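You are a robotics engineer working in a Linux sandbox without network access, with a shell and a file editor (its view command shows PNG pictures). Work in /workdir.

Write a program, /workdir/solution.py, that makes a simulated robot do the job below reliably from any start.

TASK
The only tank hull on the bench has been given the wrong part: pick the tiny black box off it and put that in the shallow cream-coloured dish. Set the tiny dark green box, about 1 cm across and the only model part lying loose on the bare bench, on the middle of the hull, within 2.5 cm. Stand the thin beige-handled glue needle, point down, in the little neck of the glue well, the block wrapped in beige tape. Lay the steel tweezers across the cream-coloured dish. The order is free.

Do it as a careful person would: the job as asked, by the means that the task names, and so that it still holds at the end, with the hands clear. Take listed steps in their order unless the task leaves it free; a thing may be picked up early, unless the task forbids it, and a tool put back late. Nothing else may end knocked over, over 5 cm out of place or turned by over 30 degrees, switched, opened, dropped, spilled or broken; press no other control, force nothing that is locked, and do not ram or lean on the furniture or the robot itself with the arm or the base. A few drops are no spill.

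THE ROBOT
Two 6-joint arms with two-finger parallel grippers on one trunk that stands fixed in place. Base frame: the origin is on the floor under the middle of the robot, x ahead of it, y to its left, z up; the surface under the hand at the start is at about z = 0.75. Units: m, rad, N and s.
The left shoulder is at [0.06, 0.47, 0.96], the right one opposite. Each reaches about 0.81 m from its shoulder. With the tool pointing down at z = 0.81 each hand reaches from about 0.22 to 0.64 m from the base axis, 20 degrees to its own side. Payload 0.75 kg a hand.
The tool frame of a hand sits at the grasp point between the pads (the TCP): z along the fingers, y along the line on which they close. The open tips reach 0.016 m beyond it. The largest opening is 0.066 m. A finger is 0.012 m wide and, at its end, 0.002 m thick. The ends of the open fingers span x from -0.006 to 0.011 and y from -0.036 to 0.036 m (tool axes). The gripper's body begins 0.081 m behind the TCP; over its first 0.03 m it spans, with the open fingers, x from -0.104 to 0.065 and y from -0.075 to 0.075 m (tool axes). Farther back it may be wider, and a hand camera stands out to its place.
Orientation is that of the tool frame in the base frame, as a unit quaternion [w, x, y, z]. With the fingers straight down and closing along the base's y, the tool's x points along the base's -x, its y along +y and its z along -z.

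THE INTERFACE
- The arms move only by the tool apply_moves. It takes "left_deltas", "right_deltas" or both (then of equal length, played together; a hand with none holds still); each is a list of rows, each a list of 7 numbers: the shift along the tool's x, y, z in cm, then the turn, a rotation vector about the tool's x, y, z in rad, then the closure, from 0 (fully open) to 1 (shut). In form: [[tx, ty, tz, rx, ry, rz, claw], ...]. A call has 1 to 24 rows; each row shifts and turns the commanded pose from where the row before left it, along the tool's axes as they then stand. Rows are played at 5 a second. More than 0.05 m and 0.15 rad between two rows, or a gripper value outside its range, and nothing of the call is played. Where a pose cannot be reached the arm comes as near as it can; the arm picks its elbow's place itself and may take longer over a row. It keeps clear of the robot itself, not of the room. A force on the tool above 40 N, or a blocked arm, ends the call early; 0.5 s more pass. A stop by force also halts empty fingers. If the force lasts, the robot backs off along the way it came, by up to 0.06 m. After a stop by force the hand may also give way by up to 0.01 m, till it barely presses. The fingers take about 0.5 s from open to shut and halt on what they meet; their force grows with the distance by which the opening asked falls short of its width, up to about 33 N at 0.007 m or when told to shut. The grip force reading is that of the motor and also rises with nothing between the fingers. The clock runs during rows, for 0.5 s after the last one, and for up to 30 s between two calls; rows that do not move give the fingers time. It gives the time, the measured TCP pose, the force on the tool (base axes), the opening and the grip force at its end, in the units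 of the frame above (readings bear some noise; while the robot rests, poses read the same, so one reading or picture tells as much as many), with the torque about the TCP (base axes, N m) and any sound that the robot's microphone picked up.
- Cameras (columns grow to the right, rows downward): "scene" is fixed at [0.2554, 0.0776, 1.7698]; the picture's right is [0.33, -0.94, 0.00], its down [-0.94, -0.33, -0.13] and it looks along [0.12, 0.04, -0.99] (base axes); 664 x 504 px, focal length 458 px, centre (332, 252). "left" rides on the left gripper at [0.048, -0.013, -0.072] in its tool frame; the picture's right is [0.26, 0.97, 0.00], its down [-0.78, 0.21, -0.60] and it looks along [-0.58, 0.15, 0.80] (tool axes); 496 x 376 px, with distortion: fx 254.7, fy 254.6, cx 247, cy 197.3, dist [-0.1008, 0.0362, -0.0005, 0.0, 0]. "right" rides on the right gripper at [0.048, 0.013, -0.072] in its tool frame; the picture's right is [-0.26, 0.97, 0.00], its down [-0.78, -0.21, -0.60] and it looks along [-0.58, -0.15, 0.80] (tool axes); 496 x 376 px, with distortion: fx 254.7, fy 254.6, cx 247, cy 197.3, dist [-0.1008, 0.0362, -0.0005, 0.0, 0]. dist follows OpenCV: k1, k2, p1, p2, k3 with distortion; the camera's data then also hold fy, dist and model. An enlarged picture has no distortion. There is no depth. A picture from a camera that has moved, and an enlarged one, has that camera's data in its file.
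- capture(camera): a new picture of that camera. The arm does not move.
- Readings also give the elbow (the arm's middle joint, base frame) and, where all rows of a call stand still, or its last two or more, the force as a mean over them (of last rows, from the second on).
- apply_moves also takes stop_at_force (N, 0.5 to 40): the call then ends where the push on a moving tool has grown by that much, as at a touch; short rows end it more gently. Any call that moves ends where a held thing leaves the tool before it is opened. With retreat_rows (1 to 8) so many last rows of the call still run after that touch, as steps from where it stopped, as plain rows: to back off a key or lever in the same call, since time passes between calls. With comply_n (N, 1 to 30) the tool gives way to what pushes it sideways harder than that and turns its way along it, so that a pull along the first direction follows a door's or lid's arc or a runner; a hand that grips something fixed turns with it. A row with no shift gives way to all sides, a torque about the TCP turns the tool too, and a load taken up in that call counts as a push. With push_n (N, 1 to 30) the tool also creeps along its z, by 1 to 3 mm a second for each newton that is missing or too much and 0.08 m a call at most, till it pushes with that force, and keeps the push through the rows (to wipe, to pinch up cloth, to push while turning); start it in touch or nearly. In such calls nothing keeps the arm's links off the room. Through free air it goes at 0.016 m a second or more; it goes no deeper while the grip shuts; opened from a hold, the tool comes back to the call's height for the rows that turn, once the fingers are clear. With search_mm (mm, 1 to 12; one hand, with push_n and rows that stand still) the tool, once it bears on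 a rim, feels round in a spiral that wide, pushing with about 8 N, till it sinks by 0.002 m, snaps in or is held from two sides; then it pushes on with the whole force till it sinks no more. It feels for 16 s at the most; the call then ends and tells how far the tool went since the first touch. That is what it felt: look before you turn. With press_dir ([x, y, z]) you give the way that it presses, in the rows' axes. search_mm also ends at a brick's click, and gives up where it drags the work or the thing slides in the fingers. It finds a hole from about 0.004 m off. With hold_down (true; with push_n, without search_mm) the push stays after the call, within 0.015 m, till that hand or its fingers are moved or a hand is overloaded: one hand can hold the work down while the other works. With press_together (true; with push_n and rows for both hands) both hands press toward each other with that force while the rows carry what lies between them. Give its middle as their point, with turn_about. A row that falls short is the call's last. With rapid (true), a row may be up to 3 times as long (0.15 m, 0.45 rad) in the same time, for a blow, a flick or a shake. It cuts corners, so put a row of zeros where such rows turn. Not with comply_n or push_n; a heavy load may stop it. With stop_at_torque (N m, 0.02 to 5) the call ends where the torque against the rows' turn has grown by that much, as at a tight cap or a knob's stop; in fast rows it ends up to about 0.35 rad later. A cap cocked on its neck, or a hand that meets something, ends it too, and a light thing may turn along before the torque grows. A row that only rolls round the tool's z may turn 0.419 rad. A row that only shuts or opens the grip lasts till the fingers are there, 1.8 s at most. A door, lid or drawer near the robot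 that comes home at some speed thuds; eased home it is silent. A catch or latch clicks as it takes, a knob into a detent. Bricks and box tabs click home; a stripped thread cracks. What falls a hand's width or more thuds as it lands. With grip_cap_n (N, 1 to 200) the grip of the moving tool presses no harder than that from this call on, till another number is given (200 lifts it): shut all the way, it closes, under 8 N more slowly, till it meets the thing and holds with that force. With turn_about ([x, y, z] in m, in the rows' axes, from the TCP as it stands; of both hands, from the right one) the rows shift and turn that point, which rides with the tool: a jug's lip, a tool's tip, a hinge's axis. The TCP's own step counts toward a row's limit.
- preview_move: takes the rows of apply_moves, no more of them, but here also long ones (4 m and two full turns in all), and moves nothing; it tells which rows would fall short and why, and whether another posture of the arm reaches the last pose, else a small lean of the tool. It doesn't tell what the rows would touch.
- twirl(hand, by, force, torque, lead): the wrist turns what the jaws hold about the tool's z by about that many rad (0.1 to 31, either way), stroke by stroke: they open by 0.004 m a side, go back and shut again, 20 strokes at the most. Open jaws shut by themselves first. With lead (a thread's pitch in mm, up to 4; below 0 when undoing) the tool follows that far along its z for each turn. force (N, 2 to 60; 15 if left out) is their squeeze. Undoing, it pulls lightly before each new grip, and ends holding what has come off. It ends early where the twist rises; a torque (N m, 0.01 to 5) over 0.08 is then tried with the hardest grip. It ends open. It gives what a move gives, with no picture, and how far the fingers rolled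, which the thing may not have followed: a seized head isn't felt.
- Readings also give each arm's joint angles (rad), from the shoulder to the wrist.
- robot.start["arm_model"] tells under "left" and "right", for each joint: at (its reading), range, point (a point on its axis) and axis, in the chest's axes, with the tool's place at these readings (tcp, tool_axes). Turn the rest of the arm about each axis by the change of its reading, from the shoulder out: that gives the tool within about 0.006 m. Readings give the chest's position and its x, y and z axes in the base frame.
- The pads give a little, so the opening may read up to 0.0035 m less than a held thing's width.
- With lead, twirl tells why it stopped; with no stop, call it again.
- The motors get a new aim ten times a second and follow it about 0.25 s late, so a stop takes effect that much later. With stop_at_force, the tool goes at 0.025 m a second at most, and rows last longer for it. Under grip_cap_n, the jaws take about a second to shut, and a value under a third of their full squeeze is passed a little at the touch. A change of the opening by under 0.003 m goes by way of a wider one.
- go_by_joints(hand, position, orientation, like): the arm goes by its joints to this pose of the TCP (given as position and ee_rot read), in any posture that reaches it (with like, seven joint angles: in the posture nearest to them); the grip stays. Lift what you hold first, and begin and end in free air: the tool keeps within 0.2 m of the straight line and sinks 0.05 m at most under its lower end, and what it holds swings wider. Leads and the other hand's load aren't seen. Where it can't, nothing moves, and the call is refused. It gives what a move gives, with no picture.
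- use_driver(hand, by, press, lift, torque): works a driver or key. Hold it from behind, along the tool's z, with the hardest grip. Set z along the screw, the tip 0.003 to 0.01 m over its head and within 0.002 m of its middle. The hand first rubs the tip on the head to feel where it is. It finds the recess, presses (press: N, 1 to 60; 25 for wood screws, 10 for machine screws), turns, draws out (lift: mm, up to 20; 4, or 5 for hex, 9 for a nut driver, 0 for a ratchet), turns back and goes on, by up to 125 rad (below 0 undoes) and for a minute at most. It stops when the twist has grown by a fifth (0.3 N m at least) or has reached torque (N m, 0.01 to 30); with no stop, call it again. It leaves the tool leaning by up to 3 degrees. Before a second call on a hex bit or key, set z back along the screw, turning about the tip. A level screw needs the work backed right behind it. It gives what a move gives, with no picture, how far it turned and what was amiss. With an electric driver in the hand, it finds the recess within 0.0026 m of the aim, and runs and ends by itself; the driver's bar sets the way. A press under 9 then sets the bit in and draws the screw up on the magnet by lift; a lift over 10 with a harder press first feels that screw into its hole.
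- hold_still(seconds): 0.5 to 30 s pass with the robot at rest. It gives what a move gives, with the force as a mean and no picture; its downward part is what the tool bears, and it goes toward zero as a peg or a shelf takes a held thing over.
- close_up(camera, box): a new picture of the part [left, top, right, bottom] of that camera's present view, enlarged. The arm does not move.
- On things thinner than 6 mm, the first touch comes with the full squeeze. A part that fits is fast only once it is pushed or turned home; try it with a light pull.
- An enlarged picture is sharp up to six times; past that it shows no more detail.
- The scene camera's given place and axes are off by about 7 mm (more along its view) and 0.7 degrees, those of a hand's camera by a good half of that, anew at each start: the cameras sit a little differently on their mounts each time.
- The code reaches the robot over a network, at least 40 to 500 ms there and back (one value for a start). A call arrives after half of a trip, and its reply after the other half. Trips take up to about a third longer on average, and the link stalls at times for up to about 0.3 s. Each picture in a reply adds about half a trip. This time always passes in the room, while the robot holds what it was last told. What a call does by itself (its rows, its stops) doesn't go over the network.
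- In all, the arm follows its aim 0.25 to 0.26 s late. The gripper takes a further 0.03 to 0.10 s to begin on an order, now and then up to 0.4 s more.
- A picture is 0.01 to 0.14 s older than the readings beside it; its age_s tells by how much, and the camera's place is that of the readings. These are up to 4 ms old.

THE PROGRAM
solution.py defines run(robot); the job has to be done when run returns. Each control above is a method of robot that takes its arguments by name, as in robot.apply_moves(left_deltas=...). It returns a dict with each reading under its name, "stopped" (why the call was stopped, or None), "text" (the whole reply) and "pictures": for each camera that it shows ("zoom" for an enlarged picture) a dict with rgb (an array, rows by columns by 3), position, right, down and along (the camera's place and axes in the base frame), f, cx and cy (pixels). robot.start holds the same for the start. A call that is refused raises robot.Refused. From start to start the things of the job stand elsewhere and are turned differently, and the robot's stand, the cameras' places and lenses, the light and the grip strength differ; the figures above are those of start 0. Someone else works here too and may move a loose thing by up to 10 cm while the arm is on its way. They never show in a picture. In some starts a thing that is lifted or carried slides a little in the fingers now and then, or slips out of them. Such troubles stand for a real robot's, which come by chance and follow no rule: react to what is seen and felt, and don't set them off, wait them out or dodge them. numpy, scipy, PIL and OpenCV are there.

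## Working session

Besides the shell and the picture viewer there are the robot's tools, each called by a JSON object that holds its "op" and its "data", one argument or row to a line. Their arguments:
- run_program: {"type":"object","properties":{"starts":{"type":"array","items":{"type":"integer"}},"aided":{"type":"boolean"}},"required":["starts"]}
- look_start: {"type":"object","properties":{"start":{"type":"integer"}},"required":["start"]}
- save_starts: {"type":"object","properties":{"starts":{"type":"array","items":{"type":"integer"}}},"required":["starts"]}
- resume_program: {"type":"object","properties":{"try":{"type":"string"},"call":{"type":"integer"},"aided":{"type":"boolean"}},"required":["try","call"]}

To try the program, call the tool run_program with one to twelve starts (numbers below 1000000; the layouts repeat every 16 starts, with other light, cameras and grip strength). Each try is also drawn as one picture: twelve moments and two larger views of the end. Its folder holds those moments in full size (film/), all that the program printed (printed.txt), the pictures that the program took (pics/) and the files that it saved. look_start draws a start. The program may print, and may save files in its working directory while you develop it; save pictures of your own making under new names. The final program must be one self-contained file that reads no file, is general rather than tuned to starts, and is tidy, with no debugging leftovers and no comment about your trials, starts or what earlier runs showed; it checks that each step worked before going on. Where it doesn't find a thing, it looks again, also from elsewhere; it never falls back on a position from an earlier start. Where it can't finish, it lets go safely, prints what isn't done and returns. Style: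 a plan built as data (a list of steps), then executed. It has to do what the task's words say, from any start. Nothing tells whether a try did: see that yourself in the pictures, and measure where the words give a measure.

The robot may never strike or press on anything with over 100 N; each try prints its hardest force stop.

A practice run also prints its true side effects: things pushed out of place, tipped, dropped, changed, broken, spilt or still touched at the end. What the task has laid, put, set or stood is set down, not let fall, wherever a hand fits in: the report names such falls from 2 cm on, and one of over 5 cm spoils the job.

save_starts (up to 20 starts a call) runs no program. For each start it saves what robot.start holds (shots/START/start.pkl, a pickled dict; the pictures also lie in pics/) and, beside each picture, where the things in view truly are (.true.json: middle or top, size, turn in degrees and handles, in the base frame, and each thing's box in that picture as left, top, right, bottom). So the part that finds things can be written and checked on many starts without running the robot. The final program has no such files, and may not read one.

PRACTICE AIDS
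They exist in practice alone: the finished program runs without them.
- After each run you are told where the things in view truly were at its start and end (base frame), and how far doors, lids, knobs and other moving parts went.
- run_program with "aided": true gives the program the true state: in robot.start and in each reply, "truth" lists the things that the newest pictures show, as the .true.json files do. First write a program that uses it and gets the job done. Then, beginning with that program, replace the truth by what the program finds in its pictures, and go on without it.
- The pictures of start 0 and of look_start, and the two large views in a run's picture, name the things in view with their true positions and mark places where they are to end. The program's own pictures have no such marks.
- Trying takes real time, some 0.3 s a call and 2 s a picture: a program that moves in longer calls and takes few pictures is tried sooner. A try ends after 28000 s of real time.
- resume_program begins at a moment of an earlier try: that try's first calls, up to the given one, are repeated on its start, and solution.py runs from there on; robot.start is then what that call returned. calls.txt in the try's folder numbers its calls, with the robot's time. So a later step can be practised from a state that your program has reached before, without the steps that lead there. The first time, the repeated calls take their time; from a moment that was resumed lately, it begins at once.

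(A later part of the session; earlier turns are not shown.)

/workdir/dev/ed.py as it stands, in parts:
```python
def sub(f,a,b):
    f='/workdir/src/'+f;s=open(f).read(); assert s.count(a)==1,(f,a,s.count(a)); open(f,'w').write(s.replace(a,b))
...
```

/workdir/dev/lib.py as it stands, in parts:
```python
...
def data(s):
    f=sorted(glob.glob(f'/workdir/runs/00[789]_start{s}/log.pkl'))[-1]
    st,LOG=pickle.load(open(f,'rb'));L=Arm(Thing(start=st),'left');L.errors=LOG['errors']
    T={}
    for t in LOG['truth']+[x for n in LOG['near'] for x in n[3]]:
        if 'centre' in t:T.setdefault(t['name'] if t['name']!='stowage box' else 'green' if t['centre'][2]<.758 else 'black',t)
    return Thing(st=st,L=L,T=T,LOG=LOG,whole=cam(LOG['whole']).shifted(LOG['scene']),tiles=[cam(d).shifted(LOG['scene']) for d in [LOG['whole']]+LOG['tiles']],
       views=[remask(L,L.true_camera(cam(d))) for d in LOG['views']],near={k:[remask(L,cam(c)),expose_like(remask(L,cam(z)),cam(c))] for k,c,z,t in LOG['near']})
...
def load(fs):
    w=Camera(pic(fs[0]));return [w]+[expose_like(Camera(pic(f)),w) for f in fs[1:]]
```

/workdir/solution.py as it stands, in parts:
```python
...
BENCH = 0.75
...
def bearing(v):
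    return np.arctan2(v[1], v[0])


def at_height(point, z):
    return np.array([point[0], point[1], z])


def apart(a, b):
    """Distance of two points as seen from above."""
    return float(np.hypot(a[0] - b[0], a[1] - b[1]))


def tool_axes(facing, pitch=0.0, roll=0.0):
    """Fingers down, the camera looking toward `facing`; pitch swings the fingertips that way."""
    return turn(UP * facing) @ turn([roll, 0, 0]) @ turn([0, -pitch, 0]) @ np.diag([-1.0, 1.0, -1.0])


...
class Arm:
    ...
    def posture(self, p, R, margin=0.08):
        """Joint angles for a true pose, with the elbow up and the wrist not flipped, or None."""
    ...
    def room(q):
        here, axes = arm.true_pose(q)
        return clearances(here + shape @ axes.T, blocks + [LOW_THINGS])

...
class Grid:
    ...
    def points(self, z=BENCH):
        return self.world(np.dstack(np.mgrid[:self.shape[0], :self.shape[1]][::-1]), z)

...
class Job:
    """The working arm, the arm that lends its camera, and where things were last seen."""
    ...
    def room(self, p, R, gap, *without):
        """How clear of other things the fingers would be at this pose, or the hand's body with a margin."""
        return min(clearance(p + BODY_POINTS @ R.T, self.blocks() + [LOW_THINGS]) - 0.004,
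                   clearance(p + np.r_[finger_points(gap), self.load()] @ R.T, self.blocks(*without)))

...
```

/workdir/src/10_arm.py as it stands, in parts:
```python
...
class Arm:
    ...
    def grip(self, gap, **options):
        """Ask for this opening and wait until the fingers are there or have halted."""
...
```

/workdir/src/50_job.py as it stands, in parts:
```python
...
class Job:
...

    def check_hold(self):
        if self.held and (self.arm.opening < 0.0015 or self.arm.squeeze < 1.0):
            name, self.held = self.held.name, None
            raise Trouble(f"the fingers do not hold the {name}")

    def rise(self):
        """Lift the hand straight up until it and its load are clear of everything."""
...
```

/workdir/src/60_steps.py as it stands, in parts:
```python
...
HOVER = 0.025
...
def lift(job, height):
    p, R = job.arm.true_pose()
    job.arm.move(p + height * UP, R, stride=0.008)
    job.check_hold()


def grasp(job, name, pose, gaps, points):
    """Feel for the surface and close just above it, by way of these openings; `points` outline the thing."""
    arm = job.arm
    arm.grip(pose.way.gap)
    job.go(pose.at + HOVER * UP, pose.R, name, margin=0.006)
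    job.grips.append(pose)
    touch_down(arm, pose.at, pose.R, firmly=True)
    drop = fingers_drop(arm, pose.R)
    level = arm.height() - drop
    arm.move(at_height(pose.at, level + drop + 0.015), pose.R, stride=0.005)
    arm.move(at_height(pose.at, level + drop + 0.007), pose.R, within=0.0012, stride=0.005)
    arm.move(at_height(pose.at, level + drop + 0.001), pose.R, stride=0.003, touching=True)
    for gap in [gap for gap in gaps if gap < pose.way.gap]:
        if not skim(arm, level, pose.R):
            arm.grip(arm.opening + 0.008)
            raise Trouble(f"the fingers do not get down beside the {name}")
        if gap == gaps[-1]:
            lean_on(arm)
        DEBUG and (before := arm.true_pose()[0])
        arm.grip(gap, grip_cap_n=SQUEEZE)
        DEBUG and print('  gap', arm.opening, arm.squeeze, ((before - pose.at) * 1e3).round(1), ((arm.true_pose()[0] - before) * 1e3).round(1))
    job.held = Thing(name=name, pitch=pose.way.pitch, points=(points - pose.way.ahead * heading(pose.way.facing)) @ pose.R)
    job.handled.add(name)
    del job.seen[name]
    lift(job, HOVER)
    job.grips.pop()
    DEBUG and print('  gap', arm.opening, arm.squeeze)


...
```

```bash
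cd /workdir/dev; export OMP_NUM_THREADS=1; cat > /tmp/feas.py <<'E'
import sys; sys.path.insert(0,'/workdir/dev')
from lib import *
import solution as S
S.DEBUG=0
for s in range(16):
    D=data(s);job=Job(Thing(start=D.st,Refused=KeyError));job.arm.errors=D.L.errors
    job.map=D.tiles; job.lids,job.seen=pickle.load(open(f'/tmp/seen{s}.pkl','rb'))
    t=job.seen['tweezers'];p=at_height(t.at,BENCH)
    rad=bearing(p-job.arm.chain.points[0])
    off=(np.degrees(t.angle-rad)+90)%180-90
    print(s,t.at.round(3),'dist %.3f'%apart(p,job.arm.chain.points[0]),'off radial %d'%off)
    if s==8:
        for skew in (45,60,65,70,75):
            for end in (t.angle+np.pi,):
              for sg in (-1,1):
                for roll in (0,-5,5,-10,10):
                    r=[]
                    for pitch in range(20,56,5):
                        R=tool_axes(end+sg*np.radians(skew),np.radians(pitch),np.radians(roll));q=job.arm.posture(p,R)
                        if q is not None: r.append('%d:q2=%.2f,room=%d'%(pitch,q[2],1e3*job.room(p,R,0.066,'tweezers')))
                    if r: print('   ',sg*skew,roll,r)
E
python3 /tmp/feas.py
```

```text
0 [0.67 0.19 0.75] dist 0.671 off radial -4
1 [0.63 0.15 0.75] dist 0.654 off radial 51
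2 [0.6  0.13 0.75] dist 0.636 off radial 5
3 [0.65 0.14 0.75] dist 0.673 off radial -6
4 [0.65 0.23 0.75] dist 0.636 off radial -74
5 [0.45 0.11 0.75] dist 0.530 off radial 38
6 [0.47 0.11 0.75] dist 0.546 off radial 43
7 [0.65 0.14 0.75] dist 0.676 off radial -1
8 [0.65 0.12 0.75] dist 0.689 off radial 86
    -45 -10 ['40:q2=0.85,room=-4', '45:q2=0.91,room=-12', '50:q2=0.96,room=-18', '55:q2=0.99,room=-26']
    -60 0 ['40:q2=0.86,room=2', '45:q2=0.96,room=-6', '50:q2=1.04,room=-15', '55:q2=1.10,room=-24']
    -60 -5 ['35:q2=0.82,room=10', '40:q2=0.94,room=1', '45:q2=1.02,room=-7', '50:q2=1.09,room=-16', '55:q2=1.15,room=-25']
    -60 5 ['45:q2=0.90,room=-9', '50:q2=0.99,room=-18', '55:q2=1.05,room=-27']
    -60 -10 ['30:q2=0.76,room=17', '35:q2=0.89,room=8', '40:q2=1.00,room=0', '45:q2=1.08,room=-8', '50:q2=1.14,room=-17', '55:q2=1.18,room=-26']
    -60 10 ['50:q2=0.92,room=-21', '55:q2=1.00,room=-30']
    -65 0 ['35:q2=0.79,room=11', '40:q2=0.92,room=2', '45:q2=1.02,room=-6', '50:q2=1.10,room=-15', '55:q2=1.16,room=-24']
    -65 -5 ['35:q2=0.86,room=10', '40:q2=0.97,room=1', '45:q2=1.07,room=-7', '50:q2=1.14,room=-16', '55:q2=1.19,room=-25']
    -65 5 ['40:q2=0.86,room=0', '45:q2=0.97,room=-9', '50:q2=1.05,room=-18', '55:q2=1.12,room=-27']
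    -65 -10 ['30:q2=0.77,room=17', '35:q2=0.91,room=8', '40:q2=1.02,room=0']
    -65 10 ['45:q2=0.91,room=-12', '50:q2=1.00,room=-21', '55:q2=1.08,room=-30']
    -70 0 ['35:q2=0.83,room=8', '40:q2=0.96,room=2', '45:q2=1.06,room=-6', '50:q2=1.14,room=-15', '55:q2=1.20,room=-24']
    -70 -5 ['35:q2=0.88,room=10', '40:q2=1.00,room=1', '45:q2=1.10,room=-7']
    -70 5 ['40:q2=0.91,room=0', '45:q2=1.02,room=-9', '50:q2=1.11,room=-18', '55:q2=1.17,room=-27']
    -70 -10 ['30:q2=0.78,room=17', '35:q2=0.92,room=8', '40:q2=1.04,room=0']
    -70 10 ['40:q2=0.86,room=-4', '45:q2=0.98,room=-12', '50:q2=1.07,room=-21', '55:q2=1.14,room=-30']
    -75 0 ['35:q2=0.86,room=10', '40:q2=0.99,room=2', '45:q2=1.09,room=-6']
    -75 -5 ['35:q2=0.89,room=10', '40:q2=1.02,room=1']
    -75 5 ['35:q2=0.82,room=4', '40:q2=0.96,room=0', '45:q2=1.06,room=-9', '50:q2=1.15,room=-18']
    -75 -10 ['30:q2=0.77,room=17', '35:q2=0.92,room=8', '40:q2=1.04,room=0']
    -75 10 ['40:q2=0.92,room=-4', '45:q2=1.03,room=-12', '50:q2=1.12,room=-21', '55:q2=1.19,room=-30']
9 [0.63 0.1  0.75] dist 0.684 off radial 47
10 [0.65 0.21 0.75] dist 0.641 off radial 60
11 [0.57 0.14 0.75] dist 0.611 off radial -62
12 [0.42 0.18 0.75] dist 0.467 off radial 35
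13 [0.63 0.1  0.75] dist 0.682 off radial -5
14 [0.65 0.23 0.75] dist 0.641 off radial 8
15 [0.6  0.15 0.75] dist 0.626 off radial -26
```

```bash
cd /workdir; cat src/20_camera.py src/30_sheet.py src/35_find.py
```

```text
# ---------------------------------------------------------------- pictures

class Camera:
    """One picture and the place it was taken from."""

    def __init__(self, picture):
        self.rgb = np.asarray(picture["rgb"], np.uint8)
        self.p = np.array(picture["position"], float)
        self.R = Rotation.from_matrix(np.array([picture[k] for k in ("right", "down", "along")]).T).as_matrix()
        self.focal = np.array([picture["f"], picture.get("fy", picture["f"])], float)
        self.centre = np.array([picture["cx"], picture["cy"]], float) - 0.5
        self.lens = np.array(picture.get("dist", np.zeros(5)), float)
        self.usable = np.ones(self.rgb.shape[:2], bool)

    def placed(self, p, R):
        other = copy.copy(self)
        other.p, other.R = p, R
        return other

    def shifted(self, error):
        return self.placed(self.p + error[:3], turn(error[3:]) @ self.R)

    def project(self, points):
        local = (np.asarray(points, float) - self.p) @ self.R
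        depth = np.maximum(local[..., 2], 1e-4)
        x, y = local[..., 0] / depth, local[..., 1] / depth
        if self.lens.any():
            k1, k2, p1, p2, k3 = self.lens
            r = np.minimum(x * x + y * y, 4.0)
            gain = 1 + r * (k1 + r * (k2 + r * k3))
            x, y = x * gain + 2 * p1 * x * y + p2 * (r + 2 * x * x), y * gain + p1 * (r + 2 * y * y) + 2 * p2 * x * y
        return np.stack([x, y], -1) * self.focal + self.centre

    def ray(self, pixels):
        flat = (np.asarray(pixels, float) - self.centre) / self.focal
        if self.lens.any():
            flat = cv2.undistortPoints(flat.reshape(-1, 1, 2), np.eye(3), self.lens).reshape(flat.shape)
        return unit(np.concatenate([flat, np.ones(flat.shape[:-1] + (1,))], -1) @ self.R.T)

    def on_level(self, pixels, z):
        ray = self.ray(pixels)
        return self.p + ray * ((z - self.p[2]) / ray[..., 2])[..., None]


class Grid:
    """A flat rectangle of the room as an image: its x is up, its y is left. It lies level unless given other axes."""

    def __init__(self, low, high, step, axes=np.eye(3)):
        self.corner, self.step, self.axes = np.array(high[:2], float), step, axes
        self.shape = tuple(np.round((self.corner - low[:2]) / step).astype(int))

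    @classmethod
    def around(cls, point, radius, step, axes=np.eye(3)):
        return cls(point[:2] - radius, point[:2] + radius, step, axes)

    def world(self, pixels, z=BENCH):
        flat = self.corner - np.asarray(pixels, float)[..., ::-1] * self.step
        return np.concatenate([flat, np.zeros(flat.shape[:-1] + (1,)) + z], -1)

    def pixel(self, points):
        return ((self.corner - np.asarray(points)[..., :2]) / self.step)[..., ::-1]

    def points(self, z=BENCH):
        return self.world(np.dstack(np.mgrid[:self.shape[0], :self.shape[1]][::-1]), z)

    def draw(self, camera, image, z):
        """The camera's image laid onto the level z, and which part of that it shows."""
        where = camera.project(self.points(z) @ self.axes).astype(np.float32)
        return (cv2.remap(image, where, None, cv2.INTER_LINEAR, borderMode=cv2.BORDER_REPLICATE),
                cv2.remap(camera.usable.astype(np.uint8), where, None, cv2.INTER_NEAREST) > 0)


WORK_LOW, WORK_HIGH = np.array([0.17, -0.16]), np.array([0.80, 0.53])


def expose_like(tile, whole):
    """Undo the exposure that a close-up chose for itself."""
    pixels = np.dstack(np.mgrid[4:tile.rgb.shape[0]:8, 4:tile.rgb.shape[1]:8][::-1])
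    there = whole.project(tile.p + tile.ray(pixels)).astype(np.float32)
    ratio = (cv2.remap(whole.rgb, there, None, cv2.INTER_LINEAR) + 1.0) / (tile.rgb[4::8, 4::8] + 1.0)
    tile.rgb = tile.rgb * np.median(ratio, axis=(0, 1)).astype(np.float32)
    return tile


def scene_tiles(robot, whole, low, high, detail=0.0006):
    """Close-ups by the scene camera that together cover this part of the bench."""
    rows, columns = whole.rgb.shape[:2]
    wanted = whole.project(Grid(low, high, 0.01).points().reshape(-1, 3))
    wanted = wanted[(wanted >= 0).all(1) & (wanted < (columns, rows)).all(1)]
    if not len(wanted):
        return []
    share = float(np.clip(detail * whole.focal[0] / (whole.p[2] - BENCH), 1 / 6, 1))
    size = np.array([columns, rows]) * share
    first, last = wanted.min(0) - 2, wanted.max(0) + 2
    counts = np.ceil((last - first) / (size - 4)).astype(int)
    corners = [np.linspace(a, b - s, n) if n > 1 else [(a + b - s) / 2] for a, b, s, n in zip(first, last, size, counts)]
    tiles = []
    for corner in itertools.product(*corners):
        corner = np.clip(corner, 0, (columns, rows) - size)
        if ((wanted >= corner) & (wanted <= corner + size)).all(1).any():
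            box = [int(v) for v in (*corner, *(corner + size))]
            tiles.append(expose_like(Camera(robot.close_up(camera="scene", box=box)["pictures"]["zoom"]), whole))
    return tiles


def blur(image, sigma):
    return cv2.GaussianBlur(image, (0, 0), sigma)


def disc(radius):
    return cv2.getStructuringElement(cv2.MORPH_ELLIPSE, (2 * int(round(radius)) + 1,) * 2)


def square(width):
    return np.ones((2 * int(width / 2) + 1,) * 2, np.uint8)


def grow(mask, radius):
    return cv2.dilate(mask.astype(np.uint8), disc(radius)) > 0


def shrink(mask, radius):
    return cv2.erode(mask.astype(np.uint8), disc(radius)) > 0


def tones(rgb):
    """Lightness, yellowness and redness, as logarithms so that exposure and cast only shift them."""
    r, g, b = np.moveaxis(np.log(rgb.astype(np.float32) + 4), -1, 0)
    return np.dstack([(r + g + b) / 3, (r + g) / 2 - b, r - g])


def bench_tone(camera):
    """The tone of the bare bench: the bulk of the light pixels that are least yellow."""
    image, seen = Grid(WORK_LOW, WORK_HIGH, 0.004).draw(camera, camera.rgb, BENCH)
    pixels = tones(image if seen.sum() > 300 else camera.rgb)[seen if seen.sum() > 300 else camera.usable]
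    pixels = pixels[pixels[:, 0] > np.percentile(pixels[:, 0], 85) - 0.45]
    return np.median(pixels[pixels[:, 1] < np.percentile(pixels[:, 1], 15) + 0.06], axis=0)


class Sheet:
    """A picture and its close-ups, laid onto one level and seen from above; the bare bench has tone zero."""

    def __init__(self, grid, z, cameras):
        self.grid, self.z, self.eye = grid, z, cameras[0].p
        self.tone = np.zeros(grid.shape + (3,), np.float32)
        self.seen = np.zeros(grid.shape, bool)
        bare = bench_tone(cameras[0])
        middle = grid.world(np.array(grid.shape[::-1]) / 2, z) @ grid.axes
        for camera in cameras:
            image = tones(camera.rgb) - bare
            fineness = grid.step * camera.focal[0] / np.linalg.norm(camera.p - middle)
            if fineness > 1.3:
                image = blur(image, 0.45 * fineness)
            drawn, seen = grid.draw(camera, image, z)
            self.tone[seen] = drawn[seen]
            self.seen |= seen
        self.light, self.yellow, self.red = (np.ascontiguousarray(self.tone[..., k]) for k in range(3))

    def px(self, length):
        return length / self.grid.step

    def smooth(self, image, length):
        return blur(image, max(0.5, self.px(length)))

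    def darker(self, width):
        """How much darker than their surroundings the things under this width are."""
        return cv2.morphologyEx(self.light, cv2.MORPH_BLACKHAT, square(self.px(width)))

    def near(self, point, radius):
        return np.linalg.norm(self.grid.points()[..., :2] - point[:2], axis=-1) < radius

    def sample(self, image, points):
        """The image at these rows of points; not a number where the sheet shows nothing."""
        where = self.grid.pixel(points).astype(np.float32)
        return cv2.remap(np.where(self.seen, image, np.nan).astype(np.float32), where, None, cv2.INTER_LINEAR,
                         borderMode=cv2.BORDER_CONSTANT, borderValue=np.nan)


# ---------------------------------------------------------------- finding things

def ramp(values, none, full):
    return np.clip((values - none) / (full - none), 0.0, 1.0)


def share(samples, allowed=0.3):
    """The mean of each row of samples; unseen ones beyond the allowed part count as zero."""
    seen = np.isfinite(samples).sum(1)
    return np.nansum(samples, 1) / np.maximum(seen, (1 - allowed) * samples.shape[1])


def patch(us, vs):
    """Pattern points in millimetres: u along a thing, v across it."""
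    return np.array(list(itertools.product(np.atleast_1d(us), np.atleast_1d(vs)))) / 1000


def ring(radius, count=24):
    angles = np.arange(count) * 2 * np.pi / count
    return np.stack([np.cos(angles), np.sin(angles)], -1) * radius / 1000


def search(sheet, score, where, spacing, turns=1, period=np.pi, least=0.5, most=1):
    """Places and turns at which a pattern scores best. `score` is given a way to sample images under it."""
    def rate(poses):
        def probe(image, pattern):
            cos, sin = np.cos(poses[:, 2:]), np.sin(poses[:, 2:])
            u, v = pattern.T
            return sheet.sample(image, np.stack([poses[:, :1] + u * cos - v * sin, poses[:, 1:2] + u * sin + v * cos], -1))

        return np.nan_to_num(score(probe))

    stride = max(1, int(round(sheet.px(spacing))))
    spots = sheet.grid.world(np.argwhere((where & sheet.seen)[::stride, ::stride])[:, ::-1] * stride)[:, :2]
    if not len(spots):
        return []
    poses = np.array([(*spot, angle) for spot in spots for angle in np.arange(turns) * period / turns])
    scores = np.concatenate([rate(poses[k:k + 30000]) for k in range(0, len(poses), 30000)])
    nudges = np.array(list(itertools.product(range(-2, 3), range(-2, 3), range(-2, 3) if turns > 1 else [0])))
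    found = []
    for _ in range(most + 3):
        pose = poses[np.argmax(scores)]
        if scores.max() < 0.4 * least:
            break
        turned = np.cos((poses[:, 2] - pose[2]) * 2 * np.pi / period) < 0
        scores[(np.linalg.norm(poses[:, :2] - pose[:2], axis=1) < 4 * spacing) & ~turned] = 0
        for scale in (0.5, 0.5, 0.25, 0.12):
            trials = pose + nudges * scale * np.array([spacing, spacing, period / turns])
            rated = rate(trials)
            pose = trials[rated > rated.max() - 0.004].mean(0)
        found.append(Thing(at=at_height(pose, sheet.z), angle=pose[2], score=float(rated.max())))
    kept = []
    for thing in sorted(found, key=lambda t: -t.score):
        if thing.score >= least and all(apart(thing.at, other.at) > 4 * spacing for other in kept):
            kept.append(thing)
    return kept[:most]


def best(things):
    return things[0] if things else None


def sheet_of(pictures, z, step, around=None, radius=None):
    return Sheet(Grid(WORK_LOW, WORK_HIGH, step) if around is None else Grid.around(around, radius, step), z, pictures)
```

```bash
cd /workdir; cat src/36_things.py src/40_calib.py; sed -n 58,80p src/60_steps.py; cat dev/ed.py
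```

```text
DECK, RIM, DISH_FLOOR, WELL_TOP, NECK_TOP, LID_TOP = (BENCH + h for h in (0.013, 0.013, 0.0015, 0.026, 0.039, 0.131))
DISH_RADIUS, BOX_HEIGHT, TWEEZERS_HALF = 0.0475, 0.003, 0.07
HANDLE_HALF, HANDLE_RADIUS, WIRE = 0.012, 0.002, 0.044


def greenness(sheet, length):
    return sheet.smooth(sheet.yellow - 2 * sheet.red, length)


def find_hull(pictures, around=None, radius=None):
    """A dull green deck between two dark tracks."""
    sheet = sheet_of(pictures, DECK, 0.001, around, radius)
    dark = ramp(sheet.light, -0.45, -0.75)
    deck = dark * ramp(greenness(sheet, 0.0012), 0.09, 0.19)
    along = np.linspace(-40, 40, 9)

    def score(probe):
        body = np.minimum(share(probe(deck, patch(along, [-12, -6, 6, 12]))),
                          share(probe(dark - deck, patch(along, [-18, -16.5, 16.5, 18]))) + 0.2)
        ends = share(np.c_[probe(dark, patch([-48, -45, 45, 48], [-16, 0, 16])),
                           probe(1 - dark, patch([-58, -53, 53, 58], [-16, 0, 16]))], 0.5)
        return body * ends * (0.5 + 0.5 * share(probe(1 - dark, patch(along, [-32, 32])), 0.5))

    return best(search(sheet, score, sheet.smooth(deck, 0.005) > 0.5, 0.004, 18, least=0.45))


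def find_dish(pictures, around=None, radius=None):
    """A cream disc with nothing of that colour just outside it."""
    sheet = sheet_of(pictures, RIM, 0.001, around, radius)
    cream = ramp(sheet.smooth(sheet.yellow, 0.0007), 0.12, 0.27)
    inside, outside = (np.concatenate([ring(r, 32) for r in radii]) for radii in ((38, 43, 46), (49, 52, 57)))

    def score(probe):
        return share(probe(cream, inside), 0.45) * share(probe(1 - cream, outside), 0.45)

    return best(search(sheet, score, sheet.smooth(cream, 0.03) > 0.25, 0.005, least=0.68))


def find_boxes(pictures, colour, level, around=None, radius=None):
    """Tiny boxes of this colour lying at that level, those on the barest ground first."""
    sheet = sheet_of(pictures, level + 0.7 * BOX_HEIGHT, 0.0005 if radius is None else max(0.0002, radius / 300), around, radius)
    light, green = sheet.smooth(sheet.light, 0.0003), greenness(sheet, 0.0004)
    if colour == "green" and level == DECK:
        likeness = 6 * sheet.smooth(sheet.yellow, 0.0004)
    else:
        likeness = -np.maximum(light, -1.7) + (2 if colour == "green" else -2) * green
    raised = cv2.morphologyEx((likeness * sheet.seen).astype(np.float32), cv2.MORPH_TOPHAT, square(sheet.px(0.011)))
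    peak = cv2.dilate(sheet.smooth(raised, 0.001), square(sheet.px(0.008)))
    blobs = grow(shrink(raised > np.maximum(0.58 * peak, 0.25), sheet.px(0.0007)), sheet.px(0.0007))
    bare = ((light > -0.6) & (abs(sheet.yellow) < 0.12)).astype(np.float32)
    boxes = []
    for outline in cv2.findContours(blobs.astype(np.uint8), cv2.RETR_LIST, cv2.CHAIN_APPROX_NONE)[0]:
        corners = sheet.grid.world(cv2.boxPoints(cv2.minAreaRect(outline)), level)
        short, long = sorted(np.diff(corners[:3], axis=0), key=np.linalg.norm)
        width, length = (np.linalg.norm(side) + sheet.grid.step for side in (short, long))
        filled = cv2.contourArea(outline) * sheet.grid.step ** 2 / (np.linalg.norm(np.cross(short, long)) + 1e-12)
        if not (0.0062 < length < 0.0115 and 0.0025 < width < min(0.008, length / 1.1) and filled > 0.7):
            continue
        at = corners.mean(0)
        shade, tint = (np.median(sheet.sample(image, at[:2] + ring(1)[None])) for image in (light, green))
        whole = np.isfinite(sheet.sample(light, at[:2] + ring(5.5)[None])).all()
        DEBUG > 2 and print(at.round(3), round(shade, 2), round(tint, 2), round(length, 4), round(width, 4))
        if whole and ((tint > 0.31 and shade < -0.85) if colour == "green" else (tint < 0.14 and shade < -1.2)):
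            ground = share(sheet.sample(bare, at[:2] + np.r_[ring(9), ring(14), ring(20), ring(28)][None]), 0.6)[0]
            boxes.append(Thing(at=at, angle=bearing(long), width=width, length=length, score=ground))
    return sorted(boxes, key=lambda box: -box.score)


def on_deck(box, hull, within=0.04):
    offset = turn(-hull.angle * UP) @ (box.at - hull.at)
    return abs(offset[0]) < within and abs(offset[1]) < 0.0125


def find_tweezers(pictures, around, radius, level, least, within=9.0):
    """A narrow V, darker than the bench and greyer than the dish; its angle points from the hinge to the tips."""
    sheet = sheet_of(pictures, level + 0.003, 0.001, around, radius)
    ground = np.minimum(cv2.morphologyEx(sheet.yellow, cv2.MORPH_CLOSE, square(sheet.px(0.012))), 0.36)
    thin = np.where(ground > 0.25, ramp(ground - sheet.yellow, 0.05, 0.15),
                    ramp(sheet.darker(0.016), 0.05, 0.22) * (abs(sheet.smooth(sheet.red, 0.001)) < 0.1)).astype(np.float32)
    plain = 1 - np.maximum(thin, ramp(sheet.light, -0.7, -1.0) * (ground < 0.25))
    along = np.linspace(-66, 66, 20)
    spread = np.interp(along, [-70, -45, 0, 70], [0, 0.8, 3.3, 6.8])

    def blades(extra):
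        return np.stack([np.r_[along, along], np.r_[spread + extra, -spread - extra]], -1) / 1000

    near = np.maximum(thin, 0.8 * cv2.dilate(thin, disc(2)))

    def score(probe):
        ends = share(np.c_[probe(near, patch(-68, 0)), probe(near, patch(67, [-6.5, 6.5])),
                           probe(1 - thin, patch([-74, -80], 0)), probe(1 - thin, patch([74, 80], [-7, 7]))], 0.6)
        return share(probe(near, blades(0))) * share(probe(plain, np.r_[blades(8), blades(12)])) * (0.7 + 0.3 * ends)

    where = (near > 0.5) & (sheet.smooth(plain, 0.015) > 0.45) & (sheet.smooth(thin, 0.003) > 0.2)
    if around is not None:
        where &= sheet.near(around, within)
    return best(search(sheet, score, where, 0.003, 90, 2 * np.pi, least=least))


def find_needle(pictures, around=None, radius=None, level=BENCH):
    """A beige handle with a fine wire; it is placed by its handle, and its angle points to the tip."""
    sheet = sheet_of(pictures, level + HANDLE_RADIUS, 0.0005, around, radius)
    beige = ramp(sheet.smooth(sheet.yellow, 0.0005), 0.3, 0.48) * ramp(sheet.smooth(sheet.red, 0.0005), -0.02, 0.04)
    handle = beige * ramp(sheet.darker(0.009), 0.08, 0.22)
    wire = ramp(sheet.darker(0.003), 0.04, 0.14)
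    near = np.maximum(wire, 0.8 * cv2.dilate(wire, disc(3)))
    clear = 1 - np.maximum(wire, handle)
    along = np.linspace(15, 52, 12)

    def score(probe):
        grip = share(probe(handle, patch(np.linspace(-11, 11, 9), [-1, 0, 1])))
        ends = share(probe(1 - handle, patch([-15, -13, 13, 15], [-1.3, 1.3])))
        sides = share(probe(clear, np.r_[patch(along, [-3.5, 3.5]), patch([-9, -3, 3, 9], [-5, 5])]))
        return grip * share(probe(near, patch(along, 0)), 0.5) * sides * (0.6 + 0.4 * ends)

    return best(search(sheet, score, sheet.smooth(handle, 0.0015) > 0.5, 0.0015, 120, 2 * np.pi, least=0.8 if around is None else 0.65))


def find_upright_needle(pictures, around, radius, wire):
    """A needle hanging point down with this much wire in sight; the rays to its handle's lower end and along the wire."""
    eye = pictures[0].p
    toward = unit(at_height(eye - around, 0.0))
    axes = np.array([UP, np.cross(toward, UP), toward])
    middle = axes @ around
    sheet = Sheet(Grid.around(middle, radius + 0.05, 0.0004, axes), middle[2], pictures)
    handle = ramp(sheet.smooth(sheet.yellow, 0.0004), 0.4, 0.6) * ramp(sheet.light, -0.35, -0.55)
    light = sheet.smooth(sheet.light, 0.0002)
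    left, right = light - np.roll(light, 3, axis=1), light - np.roll(light, -3, axis=1)
    ridge = ramp(np.minimum(abs(left), abs(right)) * (left * right > 0), 0.03, 0.2)
    near = np.maximum(ridge, 0.8 * cv2.dilate(ridge, disc(2)))
    along = np.linspace(2, 1000 * wire, 24)

    def score(probe):
        grip = share(probe(handle, np.r_[patch([-1, -2, -3, -4], [-1, 0, 1]), patch([-8, -12, -16], 0)]))
        end = share(probe(1 - handle, np.r_[patch([1, 2, 3], [-1.2, 1.2]), patch([-1.5, -3], [-3.2, 3.2])]))
        return grip * end * (0.2 + 0.8 * share(probe(near, patch(along, 0))))

    where = (sheet.smooth(handle, 0.0008) > 0.4) & sheet.near(middle, radius)
    found = [n for n in search(sheet, score, where, 0.0012, 180, 2 * np.pi, least=0.35, most=3) if np.cos(n.angle) < -0.5]
    if not found:
        return None
    return Thing(eye=eye, score=found[0].score,
                 rays=[unit((found[0].at + length * heading(found[0].angle)) @ axes - eye) for length in (0.0, wire)])


def find_neck(pictures, around=None, radius=None):
    """A pale ring round a darker hole, with beige tape all about it."""
    sheet = sheet_of(pictures, NECK_TOP, 0.0006 if radius is None else max(0.0002, radius / 300), around, radius)
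    light, yellow = sheet.smooth(sheet.light, 0.0002), sheet.smooth(sheet.yellow, 0.0005)
    grey, beige = ramp(yellow, 0.3, 0.15), ramp(yellow, 0.2, 0.35)

    def score(probe):
        rim = probe(light, ring(5.8))
        step = share(ramp(rim - probe(light, ring(4.4)), 0.0, 0.3) + ramp(rim - probe(light, ring(3.0)), 0.0, 0.3)) / 2
        return step * share(probe(grey, ring(5.8))) * share(probe(beige, np.r_[ring(15), ring(19)]), 0.5)

    where = (sheet.smooth(grey, 0.002) > 0.5) & (sheet.smooth(beige, 0.012) > 0.45)
    return best(search(sheet, score, where, 0.0012, least=0.45))


def well_direction(pictures, neck):
    """Which way the well's long side runs; its tape is a little greener than that on the bench."""
    sheet = sheet_of(pictures, WELL_TOP, 0.001, neck.at, 0.07)
    yellow = sheet.smooth(sheet.yellow, 0.001)
    hue, beige = sheet.smooth(sheet.red, 0.001) / np.maximum(yellow, 0.2), yellow > 0.3
    alike = beige * ramp(hue - np.median(hue[beige & sheet.near(neck.at, 0.02)]), 0.045, 0.015)
    ends = patch(np.r_[-52:-26:2, 28:54:2], np.arange(-18, 19, 2))
    angles = np.radians(np.arange(0, 180, 5))
    return angles[np.argmax(share(sheet.sample(alike, np.array([neck.at[:2] + ends @ turn(-a * UP)[:2, :2] for a in angles]))))]


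def find_lids(pictures):
    """The plain pale tops of the bottles, which are what stands tallest here."""
    sheet = sheet_of(pictures, LID_TOP, 0.001)
    pale = ramp(sheet.light, -0.1, 0.02) * ramp(sheet.smooth(sheet.yellow + sheet.red, 0.001), 0.02, 0.06) * (sheet.red < 0.1)

    def score(probe):
        step = probe(sheet.light, ring(11.5)) - probe(sheet.light, ring(16.5))
        return share(probe(pale, np.r_[ring(5), ring(12)])) * share(ramp(step, 0.0, 0.08))

    return search(sheet, score, sheet.smooth(pale, 0.005) > 0.6, 0.003, least=0.8, most=4)


# ---------------------------------------------------------------- calibration

MARK_GRID = Grid(WORK_LOW, WORK_HIGH, 0.001)
MARK_WEIGHTS = np.float32([1.0, 2.5, 2.5])
# Likely sizes of the errors: an arm's joints, its camera's place and turn; the scene camera's place and turn.
ARM_SPREADS = np.r_[[0.02] * 3, [0.04] * 3, [0.004] * 3, [0.007] * 3]
SCENE_SPREADS = np.r_[0.007, 0.007, 0.012, [0.01] * 3]


def landmarks(sheet):
    """Pixels of the bench's map with enough pattern round them to be found again."""
    pattern = sheet.tone * MARK_WEIGHTS
    strength = sum(cv2.cornerMinEigenVal(blur(pattern[..., k], 0.8), 9, 3) for k in range(3))
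    grain = np.median(strength[sheet.seen])
    busy = blur((sheet.light < -0.3).astype(np.float32), 30) > 0.5
    strength[~shrink(sheet.seen, 12) | busy] = 0
    strength[:25] = strength[-25:] = strength[:, :25] = strength[:, -25:] = 0
    peaks = np.argwhere((strength == cv2.dilate(strength, disc(6))) & (strength > 2.5 * grain))[:, ::-1]
    return peaks[np.argsort(-strength[peaks[:, 1], peaks[:, 0]])[:450]]


def rough_shift(chart, view):
    """How far a hand picture has to slide over the map to fit it as a whole."""
    def small(sheet):
        pattern = np.clip(sheet.tone, -1.0, [0.0, 1.0, 1.0]).astype(np.float32) * MARK_WEIGHTS
        return cv2.resize(pattern, None, fx=0.25, fy=0.25, interpolation=cv2.INTER_AREA)

    reach = 20
    near = view.seen & (np.linalg.norm(view.grid.points() - view.eye, axis=-1) < 1.5 * (view.eye[2] - BENCH))
    weight = cv2.resize(near.astype(np.float32), None, fx=0.25, fy=0.25, interpolation=cv2.INTER_AREA)
    padded = cv2.copyMakeBorder(small(chart), *[reach] * 4, cv2.BORDER_CONSTANT, value=0)
    fit = np.nan_to_num(cv2.matchTemplate(padded, small(view), cv2.TM_CCOEFF_NORMED, mask=weight), posinf=0)
    column, row = cv2.minMaxLoc(fit)[3]
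    return -0.004 * np.array([row - reach, column - reach, 0.0])


def find_marks(chart, marks, camera, reach, half=8):
    """Which landmarks this hand picture shows, and at which pixels."""
    view = Sheet(MARK_GRID, BENCH, [camera])
    wanted, shown = chart.tone * MARK_WEIGHTS, view.tone * MARK_WEIGHTS
    whole = cv2.erode(view.seen.astype(np.uint8), np.ones((2 * half + 1,) * 2, np.uint8)) > 0
    near = np.linalg.norm(MARK_GRID.world(marks) - camera.p, axis=1) < 2.2 * (camera.p[2] - BENCH)
    found, places = [], []
    for index in np.flatnonzero(near & whole[marks[:, 1], marks[:, 0]]):
        u, v = marks[index]
        span = half + reach
        fit = cv2.matchTemplate(shown[v - span:v + span + 1, u - span:u + span + 1],
                                wanted[v - half:v + half + 1, u - half:u + half + 1], cv2.TM_CCOEFF_NORMED)
        fit[~whole[v - reach:v + reach + 1, u - reach:u + reach + 1]] = -1
        _, best, _, (x, y) = cv2.minMaxLoc(fit)
        if best > 0.7 and 0 < x < 2 * reach and 0 < y < 2 * reach and fit[y - 1:y + 2, x - 1:x + 2].min() > -1:
            fine = [0.5 * (a - b) / (a - 2 * best + b - 1e-9) for a, b in (fit[y, [x - 1, x + 1]], fit[[y - 1, y + 1], x])]
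            found.append(index)
            places.append((u + x - reach + fine[0], v + y - reach + fine[1]))
    return np.array(found, int), camera.project(MARK_GRID.world(np.reshape(places, (-1, 2))))


def adjust(misses, spreads, values, heights, owners, tolerances):
    """Robust least squares over the camera errors (`values`) and the landmarks' heights."""
    count, rows = len(values), np.arange(2 * len(owners))
    for tolerance in tolerances:
        if tolerance <= 3:
            levels = np.arange(0, 0.042, 0.001)
            costs = [np.bincount(owners, np.log1p((misses(values, np.full(len(heights), level)) ** 2).sum(1) / tolerance ** 2),
                                 len(heights)) + (level > 0) for level in levels]
            heights = levels[np.argmin(costs, axis=0)] * (np.bincount(owners, minlength=len(heights)) > 1)
        miss = misses(values, heights)
        J = np.zeros((len(rows), count + len(heights)))
        for k, step in enumerate(np.diag(spreads) * 1e-3):
            J[:, k] = (misses(values + step, heights) - miss).ravel() / step[k]
        J[rows, count + np.repeat(owners, 2)] = (misses(values, heights + 1e-5) - miss).ravel() / 1e-5
        weight = np.repeat(4 / (1 + (miss ** 2).sum(1) / tolerance ** 2) ** 1.5, 2)
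        prior = np.r_[1 / spreads ** 2, 2 / ((0.0005 * tolerance) ** 2 + heights ** 2)]
        step = np.linalg.solve(J.T @ (J * weight[:, None]) + np.diag(prior),
                               -J.T @ (weight * miss.ravel()) - prior * np.r_[values, heights])
        values, heights = values + step[:count], heights + step[count:]
    return values, heights


def calibrate(arm, scene, views, spreads):
    """Set the arm's errors so that its views agree with the map; returns the map's error and how many sightings agree."""
    def fit(values, sightings, tolerances):
        def misses(trial, heights):
            points = scene[0].shifted(trial[12:]).on_level(pixels, BENCH + heights)
            return np.concatenate([arm.true_camera(view, trial[:12]).project(points[found]) - places
                                   for view, (found, places) in zip(views, sightings)])

        owners = np.concatenate([found for found, _ in sightings])
        values, heights = adjust(misses, spreads, values, np.zeros(len(marks)), owners, tolerances)
        return values, int((np.linalg.norm(misses(values, heights), axis=1) < 1.5).sum())

    values, agreeing = np.zeros(len(spreads)), 0
    for rough in (True, False):
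        chart = Sheet(MARK_GRID, BENCH, [camera.shifted(values[12:]) for camera in scene])
        marks = landmarks(chart)
        pixels = scene[0].shifted(values[12:]).project(MARK_GRID.world(marks))
        placed = [arm.true_camera(view, values[:12]) for view in views]
        if rough:
            placed = [view.placed(view.p + rough_shift(chart, Sheet(MARK_GRID, BENCH, [view])), view.R) for view in placed]
        sightings = [find_marks(chart, marks, view, 14 if rough else 8) for view in placed]
        values, agreeing = fit(values, sightings, [40, 20, 10, 5, 3, 2, 1.5] if rough else [5, 3, 2, 1.5, 1, 1, 1])
    arm.errors = values[:12]
    return values[12:], agreeing


    DEBUG and (log := [round(float(arm.height() - aim[2]) * 1e3, 1)])
    stalls = 0
    for _ in range(9):
        height = arm.height()
        arm.push(-PRESS * UP)
        DEBUG and log.append(round(float(arm.height() - aim[2]) * 1e3, 1))
        stalls = stalls + 1 if arm.height() > height - PRESS / 3 else 0
        if stalls > firmly * np.clip((arm.height() - aim[2] + 0.0005) // 0.0008, 0, 3):
            break
    if stalls > 1:
        arm.push((stalls - 1) * PRESS * UP)
    DEBUG and print('  touch', log, round(float(arm.height() - aim[2]) * 1e3, 1), ((arm.true_pose()[0] - aim)[:2] * 1e3).round(1), arm.reply['left_force'])


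def touch_down(arm, point, R, firmly):
    for _ in range(3):
        arm.move(point + (fingers_drop(arm, R) + 0.006) * UP, R, within=0.0014, stride=0.008)
        bear_on(arm, point, R, firmly)
        if apart(arm.true_pose()[0], point) < 0.0035:
            break


def skim(arm, level, R):
def sub(f,a,b):
    f='/workdir/src/'+f;s=open(f).read(); assert s.count(a)==1,(f,a,s.count(a)); open(f,'w').write(s.replace(a,b))
def cut(f,a,b,new):
    f='/workdir/src/'+f;s=open(f).read();i=s.index(a);j=s.index(b,i) if b else len(s);open(f,'w').write(s[:i]+new+s[j:])
```

```bash
cd /workdir/dev; python3 - <<'E'
from ed import *
sub('50_job.py','''    def check_hold(self):
        if self.held and (self.arm.opening < 0.0015 or self.arm.squeeze < 1.0):
            name, self.held = self.held.name, None
''','''    def check_hold(self):
        """Fingers that have lost their hold open on the spot, lest they carry a thing off by an edge."""
        if self.held and (self.arm.opening < 0.0015 or self.arm.squeeze < 1.0):
            name, self.held = self.held.name, None
            self.arm.grip(0.009)
''')
sub('60_steps.py','''    del job.seen[name]
    lift(job, HOVER)
''','''    del job.seen[name]
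    job.check_hold()
    lift(job, HOVER)
''')
E
cd ..; dev/build.sh dev/dbg.py
```

```text
(no output)
```

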